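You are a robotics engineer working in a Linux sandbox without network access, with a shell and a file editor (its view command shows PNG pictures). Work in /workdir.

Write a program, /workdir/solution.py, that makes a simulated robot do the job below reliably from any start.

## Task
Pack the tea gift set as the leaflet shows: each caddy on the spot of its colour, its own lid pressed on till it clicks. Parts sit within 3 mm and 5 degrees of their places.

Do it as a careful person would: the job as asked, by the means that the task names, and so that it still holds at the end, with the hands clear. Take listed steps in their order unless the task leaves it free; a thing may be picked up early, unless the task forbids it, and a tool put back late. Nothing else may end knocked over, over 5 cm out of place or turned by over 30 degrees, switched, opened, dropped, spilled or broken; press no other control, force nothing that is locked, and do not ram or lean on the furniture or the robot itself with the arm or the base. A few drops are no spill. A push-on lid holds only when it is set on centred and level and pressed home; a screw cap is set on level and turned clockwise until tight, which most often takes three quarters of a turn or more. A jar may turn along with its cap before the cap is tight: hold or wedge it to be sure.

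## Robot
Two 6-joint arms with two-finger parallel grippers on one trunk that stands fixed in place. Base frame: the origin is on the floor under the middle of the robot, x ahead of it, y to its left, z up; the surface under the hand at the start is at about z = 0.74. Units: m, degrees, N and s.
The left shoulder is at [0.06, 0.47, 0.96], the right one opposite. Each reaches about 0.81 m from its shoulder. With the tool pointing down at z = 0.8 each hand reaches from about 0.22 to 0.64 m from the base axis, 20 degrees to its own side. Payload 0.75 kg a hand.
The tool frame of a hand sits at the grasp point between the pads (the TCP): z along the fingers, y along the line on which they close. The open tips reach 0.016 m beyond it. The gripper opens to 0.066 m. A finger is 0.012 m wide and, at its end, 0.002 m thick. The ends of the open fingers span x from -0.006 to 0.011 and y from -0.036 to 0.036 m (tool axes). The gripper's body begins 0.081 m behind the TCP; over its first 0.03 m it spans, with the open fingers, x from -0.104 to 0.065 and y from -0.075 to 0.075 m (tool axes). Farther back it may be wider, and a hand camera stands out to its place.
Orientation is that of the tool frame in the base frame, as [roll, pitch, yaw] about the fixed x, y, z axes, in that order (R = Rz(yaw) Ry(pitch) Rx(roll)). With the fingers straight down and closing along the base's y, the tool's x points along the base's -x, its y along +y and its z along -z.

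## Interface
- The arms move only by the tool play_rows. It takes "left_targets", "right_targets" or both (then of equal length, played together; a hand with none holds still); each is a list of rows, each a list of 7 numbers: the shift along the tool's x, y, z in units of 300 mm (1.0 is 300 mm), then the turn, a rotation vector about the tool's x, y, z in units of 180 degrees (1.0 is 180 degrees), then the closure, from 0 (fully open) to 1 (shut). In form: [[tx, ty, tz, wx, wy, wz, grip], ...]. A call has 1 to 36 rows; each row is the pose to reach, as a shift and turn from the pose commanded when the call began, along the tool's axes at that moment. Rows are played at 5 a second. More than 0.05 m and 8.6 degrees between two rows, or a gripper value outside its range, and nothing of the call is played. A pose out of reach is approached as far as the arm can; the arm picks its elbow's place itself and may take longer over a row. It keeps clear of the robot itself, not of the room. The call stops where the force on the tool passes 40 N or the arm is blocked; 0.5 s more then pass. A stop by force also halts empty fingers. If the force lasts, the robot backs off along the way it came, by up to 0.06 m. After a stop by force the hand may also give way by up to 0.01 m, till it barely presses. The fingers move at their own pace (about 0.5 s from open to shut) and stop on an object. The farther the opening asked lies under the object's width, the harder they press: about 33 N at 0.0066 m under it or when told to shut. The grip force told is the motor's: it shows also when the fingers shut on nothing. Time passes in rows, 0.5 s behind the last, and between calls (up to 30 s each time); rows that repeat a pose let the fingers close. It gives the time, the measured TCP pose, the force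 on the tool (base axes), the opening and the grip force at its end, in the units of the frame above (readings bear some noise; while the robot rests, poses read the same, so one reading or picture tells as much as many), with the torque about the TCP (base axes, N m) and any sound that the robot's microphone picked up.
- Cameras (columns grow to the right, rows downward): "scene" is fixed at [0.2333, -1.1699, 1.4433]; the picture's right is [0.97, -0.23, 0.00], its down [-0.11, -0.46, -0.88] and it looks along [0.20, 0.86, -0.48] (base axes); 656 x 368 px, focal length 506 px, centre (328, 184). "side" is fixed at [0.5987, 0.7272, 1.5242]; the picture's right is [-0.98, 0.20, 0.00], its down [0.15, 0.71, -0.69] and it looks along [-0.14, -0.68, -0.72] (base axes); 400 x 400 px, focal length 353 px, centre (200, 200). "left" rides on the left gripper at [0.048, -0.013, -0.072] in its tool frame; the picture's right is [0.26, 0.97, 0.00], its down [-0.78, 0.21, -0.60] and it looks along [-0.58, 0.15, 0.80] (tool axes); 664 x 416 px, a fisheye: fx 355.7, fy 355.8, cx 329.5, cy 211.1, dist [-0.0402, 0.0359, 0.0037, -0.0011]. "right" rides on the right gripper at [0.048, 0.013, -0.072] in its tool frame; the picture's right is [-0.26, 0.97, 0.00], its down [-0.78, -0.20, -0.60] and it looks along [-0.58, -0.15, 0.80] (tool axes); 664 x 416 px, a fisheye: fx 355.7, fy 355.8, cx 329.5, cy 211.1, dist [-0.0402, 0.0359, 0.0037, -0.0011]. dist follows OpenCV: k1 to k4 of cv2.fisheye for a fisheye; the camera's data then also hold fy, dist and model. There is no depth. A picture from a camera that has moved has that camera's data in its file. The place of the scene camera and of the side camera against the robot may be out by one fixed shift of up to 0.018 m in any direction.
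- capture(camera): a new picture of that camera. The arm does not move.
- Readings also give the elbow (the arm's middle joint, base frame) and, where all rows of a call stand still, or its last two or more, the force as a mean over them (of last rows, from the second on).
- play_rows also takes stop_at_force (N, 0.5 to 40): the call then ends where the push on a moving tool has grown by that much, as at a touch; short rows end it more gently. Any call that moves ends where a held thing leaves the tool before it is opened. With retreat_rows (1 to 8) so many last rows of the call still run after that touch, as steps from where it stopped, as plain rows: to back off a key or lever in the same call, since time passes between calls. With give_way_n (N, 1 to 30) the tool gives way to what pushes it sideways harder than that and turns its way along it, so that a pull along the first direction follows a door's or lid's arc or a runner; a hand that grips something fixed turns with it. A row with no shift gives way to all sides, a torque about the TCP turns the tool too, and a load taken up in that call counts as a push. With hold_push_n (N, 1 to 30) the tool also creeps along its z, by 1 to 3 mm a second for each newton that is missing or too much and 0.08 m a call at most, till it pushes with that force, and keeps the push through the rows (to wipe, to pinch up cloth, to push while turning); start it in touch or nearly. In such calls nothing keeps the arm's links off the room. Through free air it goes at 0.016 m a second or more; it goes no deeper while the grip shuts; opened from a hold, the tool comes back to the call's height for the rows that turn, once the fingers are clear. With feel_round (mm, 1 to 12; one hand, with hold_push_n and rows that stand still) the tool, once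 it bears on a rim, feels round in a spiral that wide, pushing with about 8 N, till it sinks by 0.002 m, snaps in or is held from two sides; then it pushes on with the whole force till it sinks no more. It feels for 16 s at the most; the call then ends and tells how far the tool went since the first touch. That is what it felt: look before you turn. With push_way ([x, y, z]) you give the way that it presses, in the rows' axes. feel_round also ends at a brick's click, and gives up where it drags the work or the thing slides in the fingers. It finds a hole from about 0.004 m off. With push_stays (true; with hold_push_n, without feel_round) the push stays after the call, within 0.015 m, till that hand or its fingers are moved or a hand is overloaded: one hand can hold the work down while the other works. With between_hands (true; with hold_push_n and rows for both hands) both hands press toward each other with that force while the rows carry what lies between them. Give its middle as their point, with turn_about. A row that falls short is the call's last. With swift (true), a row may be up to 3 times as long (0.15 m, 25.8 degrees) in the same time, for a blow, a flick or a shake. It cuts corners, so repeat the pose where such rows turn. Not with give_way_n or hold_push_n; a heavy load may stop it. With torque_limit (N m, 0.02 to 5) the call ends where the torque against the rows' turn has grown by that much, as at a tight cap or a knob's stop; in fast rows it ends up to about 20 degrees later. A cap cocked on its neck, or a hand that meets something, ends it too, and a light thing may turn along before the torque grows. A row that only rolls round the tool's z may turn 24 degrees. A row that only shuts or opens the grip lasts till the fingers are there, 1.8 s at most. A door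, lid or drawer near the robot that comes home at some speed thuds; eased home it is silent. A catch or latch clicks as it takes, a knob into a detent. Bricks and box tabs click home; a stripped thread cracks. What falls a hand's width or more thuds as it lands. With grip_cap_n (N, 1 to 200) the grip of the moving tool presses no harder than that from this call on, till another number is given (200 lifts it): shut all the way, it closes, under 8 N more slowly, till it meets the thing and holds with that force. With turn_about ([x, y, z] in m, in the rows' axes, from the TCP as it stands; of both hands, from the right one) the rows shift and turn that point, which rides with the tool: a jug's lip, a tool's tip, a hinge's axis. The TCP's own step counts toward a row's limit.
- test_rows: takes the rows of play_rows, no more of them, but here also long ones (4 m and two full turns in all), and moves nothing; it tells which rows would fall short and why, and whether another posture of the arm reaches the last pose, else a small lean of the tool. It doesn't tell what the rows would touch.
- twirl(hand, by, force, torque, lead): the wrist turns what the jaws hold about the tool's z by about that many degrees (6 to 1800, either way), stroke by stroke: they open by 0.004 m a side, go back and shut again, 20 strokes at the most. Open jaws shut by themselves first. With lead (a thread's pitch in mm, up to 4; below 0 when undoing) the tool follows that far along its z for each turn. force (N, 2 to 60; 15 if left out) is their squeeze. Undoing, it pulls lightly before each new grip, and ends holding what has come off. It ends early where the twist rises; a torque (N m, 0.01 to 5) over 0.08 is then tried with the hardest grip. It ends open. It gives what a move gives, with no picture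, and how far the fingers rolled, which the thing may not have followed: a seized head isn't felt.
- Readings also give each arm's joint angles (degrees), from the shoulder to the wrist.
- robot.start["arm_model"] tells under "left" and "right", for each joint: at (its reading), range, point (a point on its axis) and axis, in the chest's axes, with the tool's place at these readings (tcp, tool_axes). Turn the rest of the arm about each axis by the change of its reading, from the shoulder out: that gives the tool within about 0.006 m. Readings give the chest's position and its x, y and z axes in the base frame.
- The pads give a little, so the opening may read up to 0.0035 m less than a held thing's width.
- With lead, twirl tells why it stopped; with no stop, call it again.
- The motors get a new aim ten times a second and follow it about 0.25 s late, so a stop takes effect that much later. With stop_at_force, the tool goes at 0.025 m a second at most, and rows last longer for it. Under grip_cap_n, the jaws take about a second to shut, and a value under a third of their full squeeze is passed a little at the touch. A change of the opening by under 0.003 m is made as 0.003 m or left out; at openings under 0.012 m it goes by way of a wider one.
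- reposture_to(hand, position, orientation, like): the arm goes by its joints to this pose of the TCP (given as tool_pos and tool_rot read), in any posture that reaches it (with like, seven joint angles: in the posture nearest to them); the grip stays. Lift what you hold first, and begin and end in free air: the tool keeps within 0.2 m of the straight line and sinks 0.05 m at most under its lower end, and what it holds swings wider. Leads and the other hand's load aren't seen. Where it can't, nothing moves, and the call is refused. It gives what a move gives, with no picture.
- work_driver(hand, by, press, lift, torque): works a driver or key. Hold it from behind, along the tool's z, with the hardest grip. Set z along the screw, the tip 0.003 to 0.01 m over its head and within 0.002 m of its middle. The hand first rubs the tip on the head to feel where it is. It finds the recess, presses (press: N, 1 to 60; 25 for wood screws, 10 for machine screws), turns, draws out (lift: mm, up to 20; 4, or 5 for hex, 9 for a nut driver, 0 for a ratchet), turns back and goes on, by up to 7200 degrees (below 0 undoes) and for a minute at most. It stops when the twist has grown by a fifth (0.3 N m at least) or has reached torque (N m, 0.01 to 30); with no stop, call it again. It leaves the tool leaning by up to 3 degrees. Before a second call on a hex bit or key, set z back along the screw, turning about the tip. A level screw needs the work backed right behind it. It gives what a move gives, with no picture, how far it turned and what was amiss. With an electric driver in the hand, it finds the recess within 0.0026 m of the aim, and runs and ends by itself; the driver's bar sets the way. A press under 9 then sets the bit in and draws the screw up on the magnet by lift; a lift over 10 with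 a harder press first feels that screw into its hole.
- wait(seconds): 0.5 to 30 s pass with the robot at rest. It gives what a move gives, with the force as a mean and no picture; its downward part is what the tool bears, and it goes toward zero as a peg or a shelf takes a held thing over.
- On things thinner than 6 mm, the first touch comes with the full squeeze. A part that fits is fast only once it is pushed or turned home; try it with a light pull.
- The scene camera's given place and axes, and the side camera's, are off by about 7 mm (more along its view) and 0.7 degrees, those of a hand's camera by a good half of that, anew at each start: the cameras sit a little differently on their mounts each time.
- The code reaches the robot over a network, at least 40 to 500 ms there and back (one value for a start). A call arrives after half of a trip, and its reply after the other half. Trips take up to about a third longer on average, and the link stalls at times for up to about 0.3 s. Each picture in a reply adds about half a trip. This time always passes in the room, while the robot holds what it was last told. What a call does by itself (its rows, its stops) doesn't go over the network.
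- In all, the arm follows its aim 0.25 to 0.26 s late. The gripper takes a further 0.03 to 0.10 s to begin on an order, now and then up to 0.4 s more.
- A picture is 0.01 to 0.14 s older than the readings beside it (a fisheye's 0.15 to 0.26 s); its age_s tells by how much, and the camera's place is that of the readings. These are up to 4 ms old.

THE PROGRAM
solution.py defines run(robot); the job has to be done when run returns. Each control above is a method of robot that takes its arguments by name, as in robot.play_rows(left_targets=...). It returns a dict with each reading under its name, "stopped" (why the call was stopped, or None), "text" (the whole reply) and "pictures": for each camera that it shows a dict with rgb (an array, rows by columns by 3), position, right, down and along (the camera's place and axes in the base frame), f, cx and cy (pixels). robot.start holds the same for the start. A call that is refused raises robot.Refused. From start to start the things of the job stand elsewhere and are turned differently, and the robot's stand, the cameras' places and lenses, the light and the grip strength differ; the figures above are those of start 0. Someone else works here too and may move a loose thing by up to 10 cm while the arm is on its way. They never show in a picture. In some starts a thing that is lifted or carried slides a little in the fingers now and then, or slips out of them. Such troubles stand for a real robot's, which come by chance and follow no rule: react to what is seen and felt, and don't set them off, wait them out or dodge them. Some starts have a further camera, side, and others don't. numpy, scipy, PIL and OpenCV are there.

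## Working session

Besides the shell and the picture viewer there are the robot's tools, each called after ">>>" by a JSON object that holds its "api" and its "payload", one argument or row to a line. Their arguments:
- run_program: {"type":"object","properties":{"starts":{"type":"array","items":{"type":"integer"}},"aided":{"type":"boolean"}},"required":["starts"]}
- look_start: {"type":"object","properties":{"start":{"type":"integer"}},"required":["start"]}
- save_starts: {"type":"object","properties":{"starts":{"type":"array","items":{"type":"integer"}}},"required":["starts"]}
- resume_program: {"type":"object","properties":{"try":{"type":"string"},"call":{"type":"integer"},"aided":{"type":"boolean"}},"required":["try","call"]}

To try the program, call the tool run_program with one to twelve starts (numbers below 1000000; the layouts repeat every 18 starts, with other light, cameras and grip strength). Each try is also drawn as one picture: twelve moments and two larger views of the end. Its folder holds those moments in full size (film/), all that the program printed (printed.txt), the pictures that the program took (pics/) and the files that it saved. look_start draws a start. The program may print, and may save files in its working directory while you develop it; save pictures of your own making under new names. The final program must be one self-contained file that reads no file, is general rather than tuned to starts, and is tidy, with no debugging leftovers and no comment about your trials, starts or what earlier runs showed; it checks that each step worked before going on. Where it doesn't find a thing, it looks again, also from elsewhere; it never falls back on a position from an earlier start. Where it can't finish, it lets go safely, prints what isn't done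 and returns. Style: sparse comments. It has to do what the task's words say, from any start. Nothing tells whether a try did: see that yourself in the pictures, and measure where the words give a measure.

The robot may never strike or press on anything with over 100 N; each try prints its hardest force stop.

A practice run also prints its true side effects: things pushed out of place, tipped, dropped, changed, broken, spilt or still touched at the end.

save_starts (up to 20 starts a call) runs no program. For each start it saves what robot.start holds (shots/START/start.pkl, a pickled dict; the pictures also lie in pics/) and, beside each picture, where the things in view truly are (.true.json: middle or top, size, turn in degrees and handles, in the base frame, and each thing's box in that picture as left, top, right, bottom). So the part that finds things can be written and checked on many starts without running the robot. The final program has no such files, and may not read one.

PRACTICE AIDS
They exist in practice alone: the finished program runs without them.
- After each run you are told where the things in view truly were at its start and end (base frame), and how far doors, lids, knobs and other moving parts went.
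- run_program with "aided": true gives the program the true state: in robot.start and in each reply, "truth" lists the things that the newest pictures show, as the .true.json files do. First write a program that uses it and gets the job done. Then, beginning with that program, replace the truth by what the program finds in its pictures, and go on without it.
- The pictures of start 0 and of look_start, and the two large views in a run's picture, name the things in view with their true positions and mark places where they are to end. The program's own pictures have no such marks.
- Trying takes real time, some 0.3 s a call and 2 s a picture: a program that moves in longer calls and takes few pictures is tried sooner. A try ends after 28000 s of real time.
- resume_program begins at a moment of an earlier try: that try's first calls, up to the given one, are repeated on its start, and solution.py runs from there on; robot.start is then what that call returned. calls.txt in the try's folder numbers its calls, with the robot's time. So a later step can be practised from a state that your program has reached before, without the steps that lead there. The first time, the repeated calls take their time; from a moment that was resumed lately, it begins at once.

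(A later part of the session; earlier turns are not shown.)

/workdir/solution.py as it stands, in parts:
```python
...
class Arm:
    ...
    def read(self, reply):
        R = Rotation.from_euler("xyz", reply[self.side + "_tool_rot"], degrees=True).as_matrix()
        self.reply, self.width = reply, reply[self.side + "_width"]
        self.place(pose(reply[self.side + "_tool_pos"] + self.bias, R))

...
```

```bash
cd /workdir; cmp solution.py bak/solution_clean_p.py && echo same; wc -l solution.py; ls runs | grep -E '^(040|041)' | tr '\n' ' '; echo; for r in runs/040_* runs/041_*; do echo "$r: $(awk '$4=="reposture_to" && $1>3 {printf "%s ", $1}' $r/calls.txt) | n=$(wc -l < $r/calls.txt) | $(head -c 300 $r/printed.txt | tr '\n' ' ')"; done; cat pv.py
```

```text
same
2535 solution.py
040_start61200 040_start61201 040_start61202 040_start61203 040_start61204 040_start61205 040_start61206 040_start61207 040_start61208 040_start61209 040_start61210 040_start61211 041_start61212 041_start61213 041_start61214 041_start61215 041_start61216 041_start61217 041_start72001 041_start72003 041_start72007 041_start72009 041_start72015 041_start72017 
runs/040_start61200: 360  | n=575 | 
runs/040_start61201: 242 243  | n=746 | Stopped: something has moved. Not packed: black caddy, green lid, blue lid, orange lid, black lid, cup, cup, cup, cup, cover. 
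runs/040_start61202:  | n=545 | 
runs/040_start61203: 451  | n=656 | 
runs/040_start61204:  | n=522 | 
runs/040_start61205: 526 529  | n=569 | 
runs/040_start61206: 338 618  | n=620 | 
runs/040_start61207: 93  | n=598 | 
runs/040_start61208:  | n=549 | 
runs/040_start61209:  | n=597 | 
runs/040_start61210: 379 535 536 584  | n=670 | 
runs/040_start61211:  | n=691 | 
runs/041_start61212:  | n=569 | 
runs/041_start61213: 125 334 387 560  | n=608 | 
runs/041_start61214:  | n=529 | 
runs/041_start61215: 368  | n=567 | 
runs/041_start61216: 261 262 601 604  | n=646 | 
runs/041_start61217: 454 485 486  | n=592 | 
runs/041_start72001:  | n=557 | 
runs/041_start72003: 390  | n=579 | 
runs/041_start72007: 332  | n=580 | 
runs/041_start72009: 182  | n=554 | 
runs/041_start72015:  | n=538 | 
runs/041_start72017: 125 628 631  | n=682 | 
"""python pv.py run from to [scale] : the program's own pictures -> v/r.png"""
import sys,glob,os,cv2,numpy as np
run,a,b=sys.argv[1],int(sys.argv[2]),int(sys.argv[3]); sc=float(sys.argv[4]) if len(sys.argv)>4 else .7
F=[f for f in sorted(glob.glob(run+'/pics/*.png'),key=lambda f:int(os.path.basename(f).split('_')[0])) if a<=int(os.path.basename(f).split('_')[0])<=b][:12]
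ims=[]
for f in F:
    im=cv2.imread(f); im=np.uint8(255*(im/255.)**.7); im=cv2.resize(im,None,fx=sc,fy=sc,interpolation=cv2.INTER_AREA)
    cv2.putText(im,os.path.basename(f)[:-4],(4,18),0,.6,(0,255,255),2); ims.append(im)
n=3 if len(ims)>4 else 2
while len(ims)%n: ims.append(ims[0]*0)
cv2.imwrite('v/r.png',np.vstack([np.hstack(ims[k:k+n]) for k in range(0,len(ims),n)]))
```

```bash
cd /workdir; show(){ echo "== $1"; awk -v a=$2 -v b=$3 '$1>=a && $1<=b' $1/calls.txt | cut -c1-170; }; show runs/040_start61205 520 533; show runs/040_start61210 529 540; show runs/041_start61216 255 266; show runs/041_start61216 595 608; show runs/041_start61217 479 490; show runs/041_start72017 622 635; ls runs/041_start61216; ls runs/041_start61216/pics | sort -n | tail -5
```

```text
== runs/040_start61205
520 1093.7 s capture
521 1095.3 s play_rows
522 1095.5 s capture
523 1097.1 s play_rows
524 1098.4 s play_rows
525 1099.8 s play_rows
526 1100.7 s reposture_to
527 1101.9 s play_rows
528 1104.0 s play_rows
529 1105.0 s reposture_to
530 1109.6 s play_rows
531 1109.7 s capture
532 1113.9 s play_rows
533 1114.1 s capture
== runs/040_start61210
529 989.5 s capture
530 991.2 s play_rows
531 993.0 s play_rows
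532 995.0 s play_rows
533 996.2 s play_rows
534 998.2 s play_rows
535 999.1 s reposture_to
536 999.9 s reposture_to
537 1004.8 s play_rows
538 1004.9 s capture
539 1008.3 s play_rows
540 1008.4 s capture
== runs/041_start61216
255 522.0 s capture
256 523.9 s play_rows
257 525.1 s play_rows
258 526.7 s play_rows
259 526.7 s capture
260 530.2 s play_rows
261 531.0 s reposture_to
262 531.7 s reposture_to
263 535.2 s play_rows
264 535.3 s capture
265 538.6 s play_rows
266 538.7 s capture
== runs/041_start61216
595 1171.3 s capture
596 1173.0 s play_rows
597 1174.2 s play_rows
598 1175.4 s play_rows
599 1176.6 s play_rows
600 1178.4 s play_rows
601 1179.2 s reposture_to
602 1180.3 s play_rows
603 1182.3 s play_rows
604 1183.1 s reposture_to
605 1187.1 s play_rows
606 1187.2 s capture
607 1190.4 s play_rows
608 1190.4 s capture
== runs/041_start61217
479 1062.4 s play_rows
480 1063.9 s play_rows
481 1065.3 s play_rows
482 1067.9 s play_rows
483 1069.4 s play_rows
484 1071.7 s play_rows
485 1072.8 s reposture_to
486 1073.8 s reposture_to
487 1078.2 s play_rows
488 1078.5 s capture
489 1083.8 s play_rows
490 1084.1 s capture
== runs/041_start72017
622 1300.9 s capture
623 1303.1 s play_rows
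624 1303.3 s capture
625 1305.7 s play_rows
626 1307.0 s play_rows
627 1308.7 s play_rows
628 1309.7 s reposture_to
629 1311.1 s play_rows
630 1313.2 s play_rows
631 1314.2 s reposture_to
632 1319.2 s play_rows
633 1319.5 s capture
634 1323.2 s play_rows
635 1323.5 s capture
calls.txt
film
film.png
pics
printed.txt
solution.py
692_left.png
696_right.json
696_right.png
697_left.json
697_left.png
```

```bash
cd /workdir; grep -n "reposture_to" solution.py; grep -n -i "def .*sync\|stopped" solution.py | head -30
```

```text
822:            self.read(self.robot.reposture_to(hand=self.side, position=(T[:3, 3] + self.shoulder).tolist(),
815:    def sync(self):
844:            if self.reply["stopped"]:
1818:        must(arm.follow(path, hold=3), f"the {arm.side} arm was stopped on its way")
2064:        must(arm.move(reachable(arm, backed(thing.T @ hold, min(depth, 0.05)))), "the approach was stopped")
2066:        must(arm.settle(thing.T @ hold, 1.3 * MM, 1.5 * MM), "the approach was stopped")
2069:            must(arm.press(backed(thing.T @ hold, -5 * MM), 2, PAD), "the approach was stopped")
2074:        must(arm.move(reachable(arm, shifted(arm.hand.T, rise * UP)), 0.012), "the lift was stopped")
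2108:            must(taker.settle(backed(thing.world @ hold, back), 1.5 * MM, 1.5 * MM), "the approach was stopped")
2166:            must(arm.settle(self.over(arm, target, height), within, 1.5 * MM), "the descent was stopped")
2179:        must(arm.settle(self.over(arm, target, 2.1 * MM), within, 1.3 * MM), "the descent was stopped")
2183:        must(arm.settle(shifted(arm.hand.T, 3 * MM * UP), 3 * MM, 1.8 * MM), "the lift was stopped")
2193:        must(arm.move(self.lowered(arm, entry, entered), 0.004, free=False), "the descent was stopped")
2201:            must(arm.press(hand, force, thing.T[:3, 3]), "the descent was stopped")
2534:        print(f"Stopped: {trouble}. Not packed: {undone}.")
```

```bash
cd /workdir; sed -n 810,860p solution.py; grep -n "\.sync()" solution.py; python - <<'E'
import glob,os,json,cv2,numpy as np
cases=[('runs/040_start61205',1100.7),('runs/040_start61210',999.1),('runs/041_start61216',531.0),('runs/041_start61216',1179.2),('runs/041_start61217',1072.8),('runs/041_start72017',1309.7)]
r=cases[0][0]
f=sorted(glob.glob(r+'/pics/*.json'))[100]
print(f, open(f).read()[:600])
for r,t in cases:
    F=sorted(glob.glob(r+'/pics/*.png'),key=lambda f:int(os.path.basename(f).split('_')[0]))
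    ncap=sum(1 for l in open(r+'/calls.txt') if 'capture' in l)
    print(r,len(F),ncap,[os.path.basename(x) for x in F[:6]])
E
```

```text
    def correct(self, step):
        self.offsets = self.offsets + step[:6]
        self.base, self.flange = nudged(self.base, step[6:12]), nudged(self.flange, step[12:])

    def sync(self):
        """Makes the commanded pose known again."""
        if self.synced:
            return
        T = chain(self.q - self.trail(self.q))[2]
        turn = Rotation.from_matrix(T[:3, :3]).as_euler("xyz", degrees=True)
        with contextlib.suppress(self.robot.Refused):
            self.read(self.robot.reposture_to(hand=self.side, position=(T[:3, 3] + self.shoulder).tolist(),
                                              orientation=turn.tolist()))
            self.command, self.synced = T, True

    def play(self, aims):
        """Commands a sequence of joint angles; tells whether all of it was played."""
        poses, last = [], solve(self.command)[0]
        for aim in aims:
            step = gap(chain(aim)[2], chain(last)[2])
            count = math.ceil(max(norm(step[:3]) / 0.04, norm(step[3:]) / (7 * DEG), 0.5))
            poses += [chain(last + (aim - last) * (k + 1) / count)[2] for k in range(count)]
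            last = aim
        for first in range(0, len(poses), 36):
            batch = poses[first:first + 36]
            steps = [inv(self.command) @ T for T in batch]
            rows = [[*map(float, S[:3, 3] / 0.3), *map(float, rotvec(S[:3, :3]) / np.pi), self.grip] for S in steps]
            try:
                self.read(self.robot.play_rows(**{self.side + "_targets": rows}))
            except self.robot.Refused:
                return False
            self.command = batch[-1]
            self.sounds += str(self.reply.get("heard", ""))
            if self.reply["stopped"]:
                # A stop resets the commanded poses of both arms.
                for arm in (self, self.mate):
                    arm.read(self.reply)
                    arm.lose_track()
                return False
        return True

    def yielding(self, q, force, point):
        """How far the joints give when the tool presses with a force at a point of its frame."""
        return jacobian(q, chain(q)[2][:3, :3] @ point)[:3].T @ force / STIFFNESS

    def trail(self, q, way=np.zeros(6)):
        """How far the joints stay off their command after moving the given way."""
        lag = self.lag.mean(0) + way * (self.lag[1] - self.lag[0]) / 2
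        lag[1] *= max(0.5, norm(chain(q)[1][3, :2]) / 0.52)
        if self.held:
1814:        arm.sync()
2317:        arm.sync()
runs/040_start61205/pics/269_right.json {"position": [0.4872, -0.1154, 0.8945], "right": [-0.4985, 0.8576, 0.1265], "down": [0.4527, 0.133, 0.8817], "along": [0.7393, 0.4968, -0.4545], "f": 355.7, "cx": 329.5, "cy": 211.1, "fy": 355.8, "dist": [-0.0402, 0.0359, 0.0037, -0.0011], "model": "fisheye", "age_s": 0.195}
runs/040_start61205 213 209 ['000_scene.png', '000_left.png', '000_right.png', '000_side.png', '007_left.png', '010_left.png']
runs/040_start61210 227 223 ['000_scene.png', '000_left.png', '000_right.png', '000_side.png', '006_left.png', '009_left.png']
runs/041_start61216 244 240 ['000_scene.png', '000_left.png', '000_right.png', '000_side.png', '006_left.png', '009_left.png']
runs/041_start61216 244 240 ['000_scene.png', '000_left.png', '000_right.png', '000_side.png', '006_left.png', '009_left.png']
runs/041_start61217 211 207 ['000_scene.png', '000_left.png', '000_right.png', '000_side.png', '006_left.png', '009_left.png']
runs/041_start72017 220 216 ['000_scene.png', '000_left.png', '000_right.png', '000_side.png', '006_left.png', '009_left.png']
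```

```bash
cd /workdir; python - <<'E'
import glob,os,cv2,numpy as np
cases=[('runs/040_start61205',526),('runs/040_start61210',535),('runs/041_start61216',261),('runs/041_start61216',601),('runs/041_start61217',485),('runs/041_start72017',628)]
rows=[]
for r,c in cases:
    F=sorted(glob.glob(r+'/pics/*.png'),key=lambda f:int(os.path.basename(f).split('_')[0]))[4:]
    caps=[int(l.split()[0]) for l in open(r+'/calls.txt') if 'capture' in l]
    k=sum(1 for x in caps if x<c)
    ims=[]
    for j in (k-2,k-1,k,k+1):
        im=cv2.imread(F[j]); im=np.uint8(255*(im/255.)**.7); im=cv2.resize(im,(464,291),interpolation=cv2.INTER_AREA)
        cv2.putText(im,f"{r[-5:]} call {caps[j]} {'before' if j<k else 'after'} {os.path.basename(F[j])[:-4]}",(4,18),0,.55,(0,255,255),2); ims.append(im)
    rows.append(np.hstack(ims))
cv2.imwrite('v/s1.png',np.vstack(rows[:3])); cv2.imwrite('v/s2.png',np.vstack(rows[3:]))
E
sed -n 2305,2325p solution.py; sed -n 1806,1820p solution.py; grep -n "def lose_track" -A8 solution.py; grep -n "lose_track\|synced" solution.py
```

```text
            thing, arm.held = arm.held, None
            thing.T, thing.parent, thing.lost, thing.fallen = thing.world, None, True, True
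        if not arm.synced:
            self.jolt(3)
        if arm.low and arm.held:
            lowest = apply(arm.held.world, arm.held.shape.skin(0.05))[:, 2].min()
            rise = max(0.02, MAT_Z + FLOOR * MM + rise_for(arm.held.kind, True) - lowest)
            arm.settle(reachable(arm, shifted(arm.hand.T, rise * UP)), 6 * MM, 5 * MM)
        elif arm.low:
            arm.jaws(min(OPEN, arm.width + 0.016))
            self.withdraw(arm)
        arm.low = False
        arm.sync()

    def tidy(self):
        """Gets both hands empty and into free air."""
        for arm in self.arms:
            self.recover(arm)
            if arm.held:
                self.set_aside(arm)

        other = arm.mate
        return Obstacles(self.standing() + self.unseen + other.body() + [other.held] * bool(other.held))

    def travel(self, arm, T):
        self.park(arm.mate)
        self.go(arm, T)

    def go(self, arm, T):
        arm.sync()
        path = way_to(arm, T, self.obstacles(arm))
        must(path, f"the {arm.side} hand has no free way")
        self.parked.discard(arm)
        must(arm.follow(path, hold=3), f"the {arm.side} arm was stopped on its way")

    def park(self, arm):
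755:    def lose_track(self):
756-        """Guesses the commanded pose from the readings."""
757-        self.command, self.synced = chain(self.q - self.trail(self.q))[2], False
758-
759-    def read(self, reply):
760-        R = Rotation.from_euler("xyz", reply[self.side + "_tool_rot"], degrees=True).as_matrix()
761-        self.reply, self.width = reply, reply[self.side + "_width"]
762-        self.place(pose(reply[self.side + "_tool_pos"] + self.bias, R))
763-
753:        self.lose_track()
755:    def lose_track(self):
757:        self.command, self.synced = chain(self.q - self.trail(self.q))[2], False
817:        if self.synced:
824:            self.command, self.synced = T, True
848:                    arm.lose_track()
937:        self.synced = False
2307:        if not arm.synced:
```

View /workdir/v/s1.png

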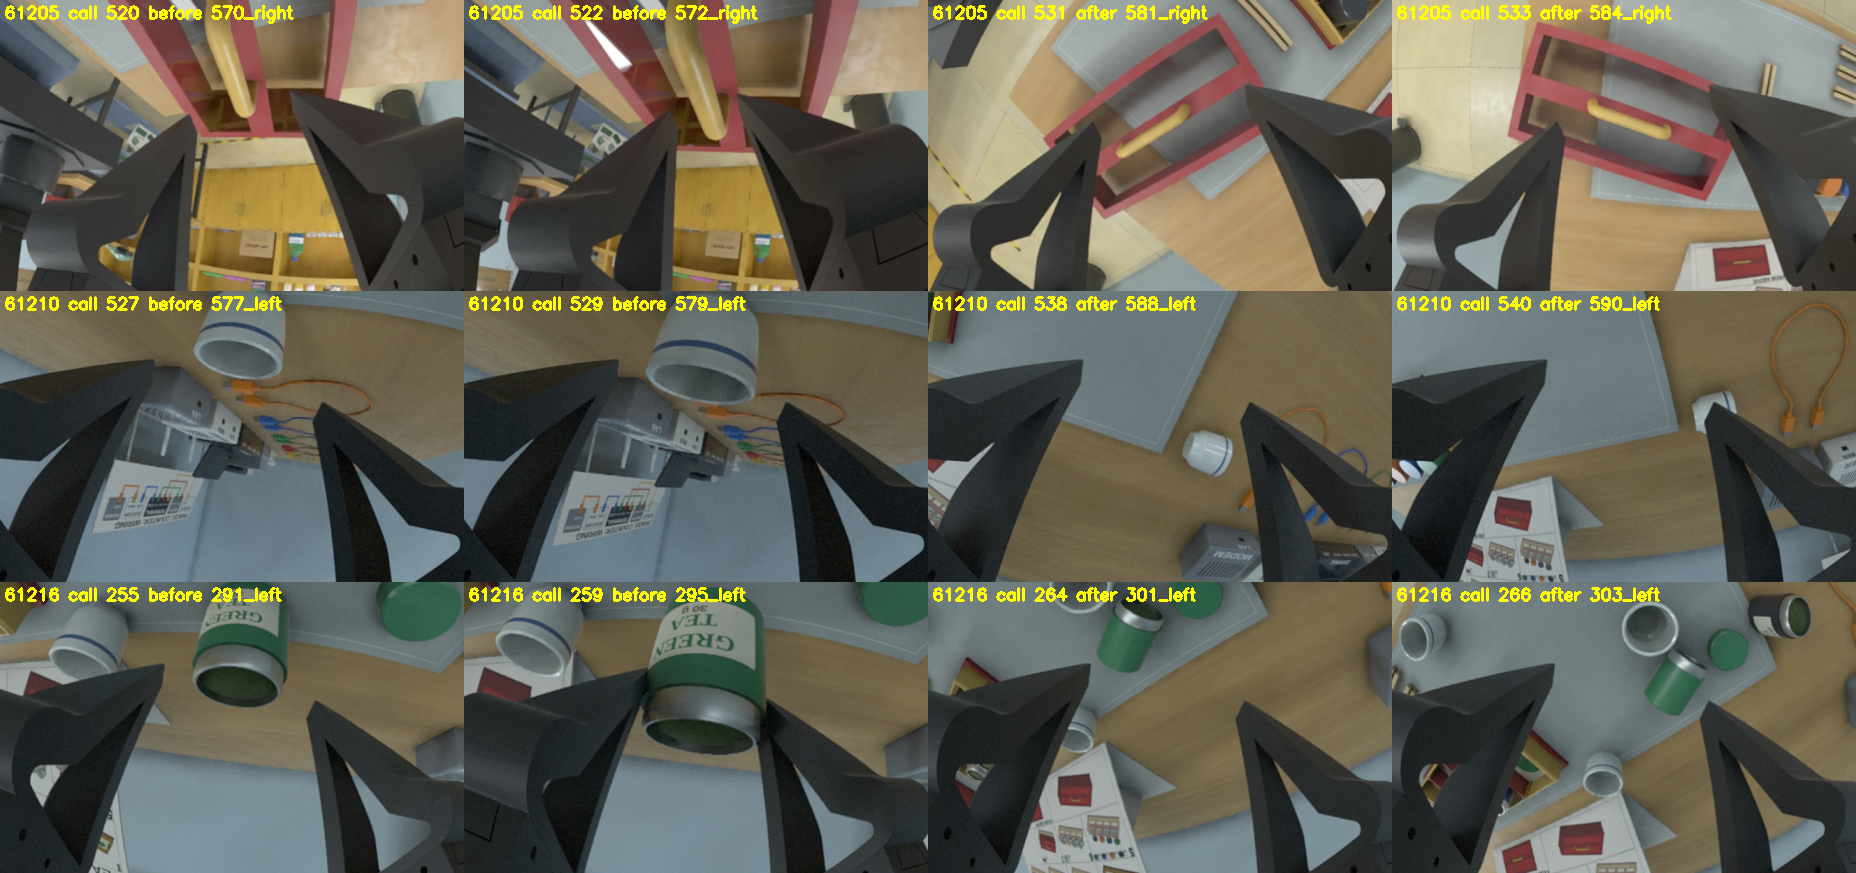

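View /workdir/v/s2.png

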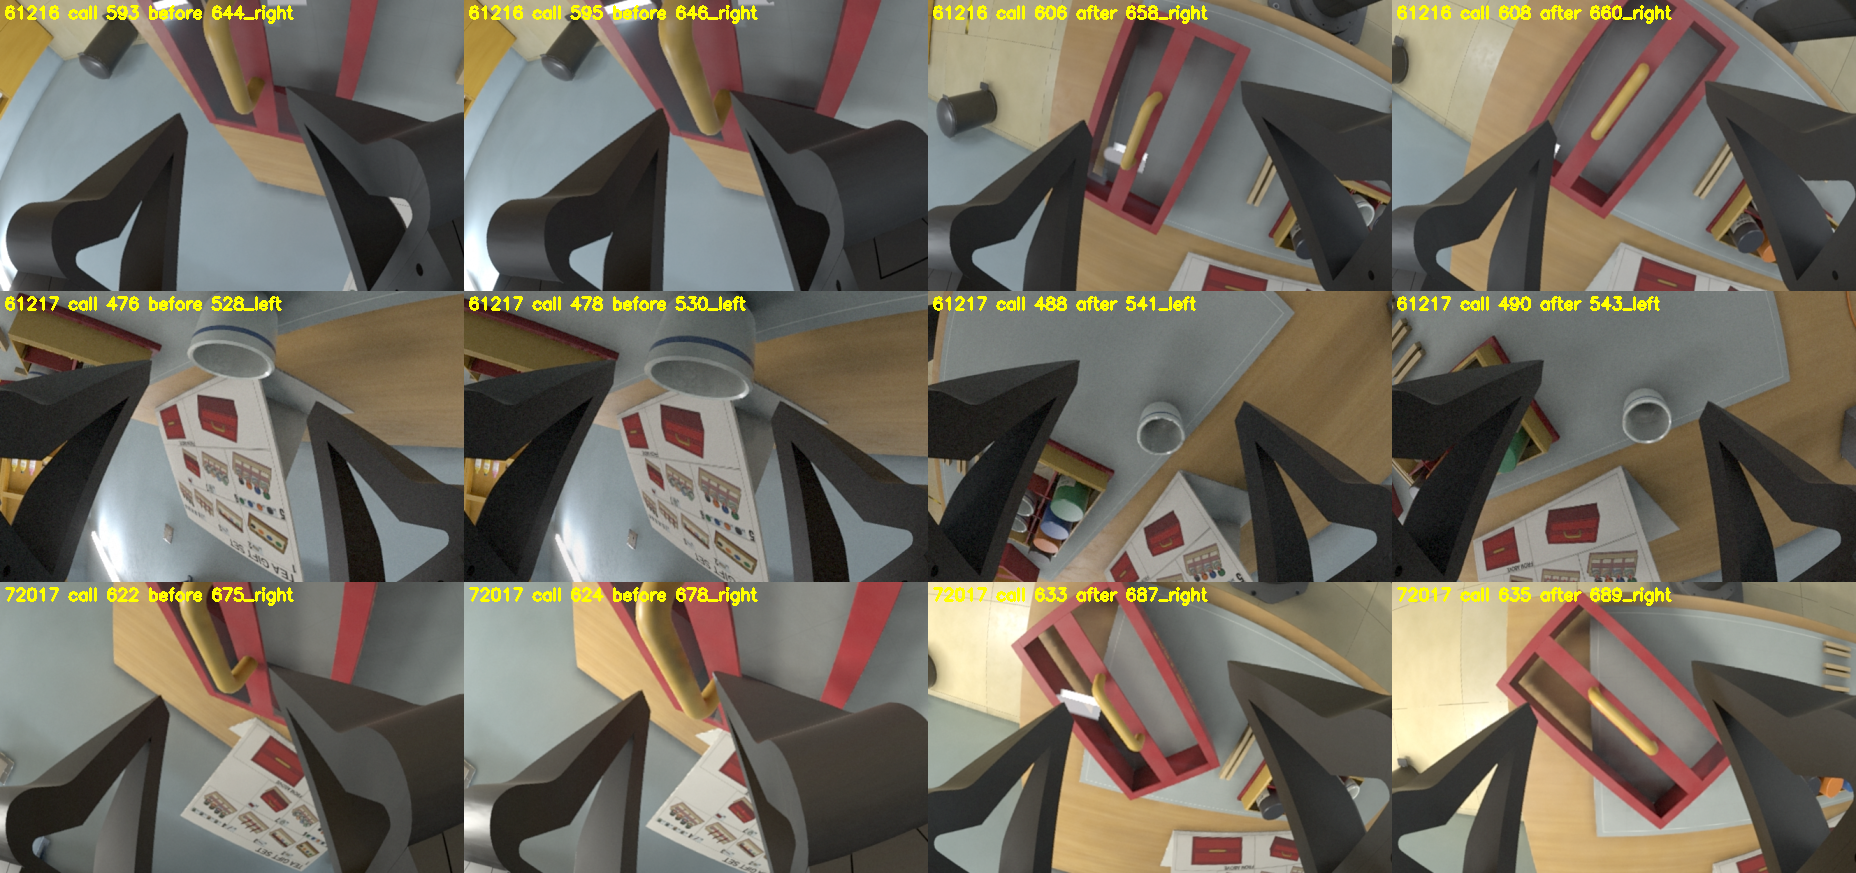

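```bash
cd /workdir; sed -n 925,942p solution.py; grep -n "def .*unfold\|\.resync\|\.relax\|\.forget" solution.py | head; python - <<'E'
import glob,cv2,numpy as np
runs=['runs/040_start61205','runs/040_start61210','runs/041_start61216','runs/041_start61217','runs/041_start72017']
print(sorted(glob.glob(runs[0]+'/film/*')))
E
```

```text
        if done:
            self.relearn(aim, np.sign(self.q - start) * (np.abs(self.q - start) > 0.2 * DEG))
        return done

    def settle(self, T, across, up):
        """Goes straight to T and corrects what is left over, till the marks are within so much across and up."""
        for _ in range(12):
            miss, turn = self.miss(T), norm(gap(self.hand.T, T)[3:]) / DEG
            if miss[0] < across and abs(miss[1]) < up and turn < 1.5:
                return True
            if not (self.nudge(T, min(1, across / up)) if norm(miss) < 8 * MM else self.move(T, 0.012)):
                return False
        self.synced = False
        return True

    def press(self, T, force, point):
        """Goes straight to T and bears down there with a force, at a point of the tool's frame."""
        path = self.line(self.true(self.q), T, 0.005)
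['runs/040_start61205/film/00_0s.png', 'runs/040_start61205/film/01_38s.png', 'runs/040_start61205/film/02_71s.png', 'runs/040_start61205/film/03_145s.png', 'runs/040_start61205/film/04_221s.png', 'runs/040_start61205/film/05_286s.png', 'runs/040_start61205/film/06_396s.png', 'runs/040_start61205/film/07_491s.png', 'runs/040_start61205/film/08_691s.png', 'runs/040_start61205/film/09_950s.png', 'runs/040_start61205/film/10_1054s.png', 'runs/040_start61205/film/11_1209s.png']
```

```bash
cd /workdir; python - <<'E'
import glob,cv2,numpy as np
runs=['runs/040_start61205','runs/040_start61210','runs/041_start61216','runs/041_start61217','runs/041_start72017','runs/040_start61201']
ims=[]
for r in runs:
    im=cv2.imread(sorted(glob.glob(r+'/film/*'))[-1]); h,w=im.shape[:2]
    im=cv2.resize(im,(640,int(640*h/w)),interpolation=cv2.INTER_AREA); cv2.putText(im,r[-5:],(4,im.shape[0]-8),0,.7,(0,255,255),2); ims.append(im)
H=min(i.shape[0] for i in ims); ims=[cv2.resize(i,(640,H)) for i in ims]
cv2.imwrite('v/e.png',np.vstack([np.hstack(ims[:3]),np.hstack(ims[3:])]))
E
cmp solution.py runs/041_start72017/solution.py && cmp solution.py runs/040_start61200/solution.py && echo "same file as tried"
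```

```text
same file as tried
```

View /workdir/v/e.png

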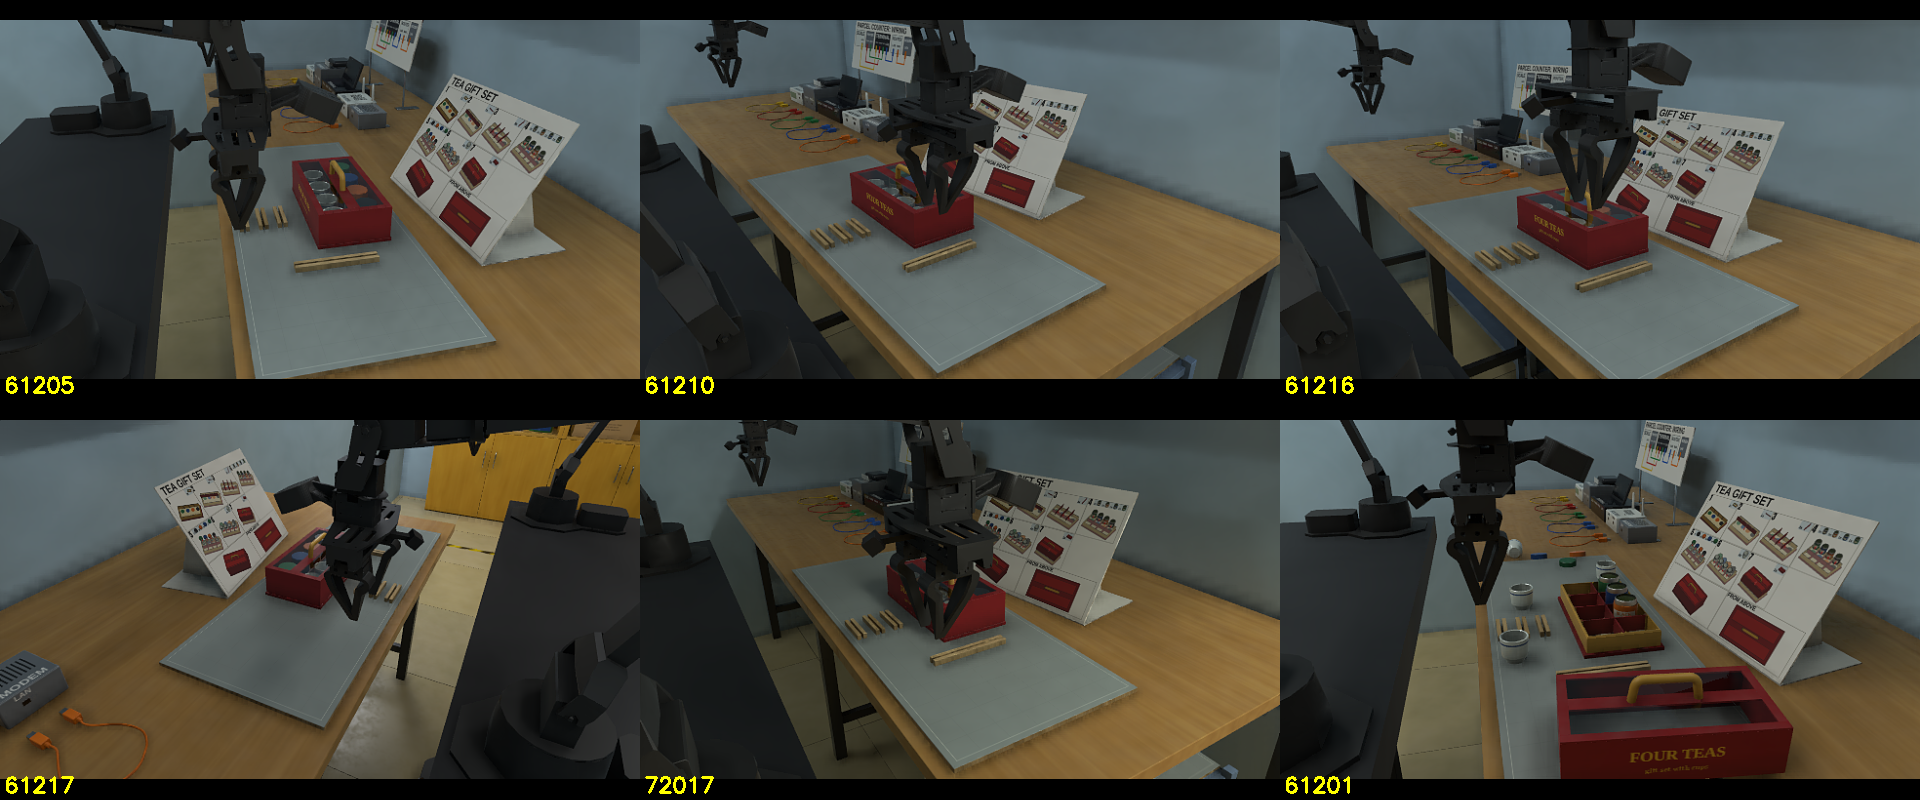

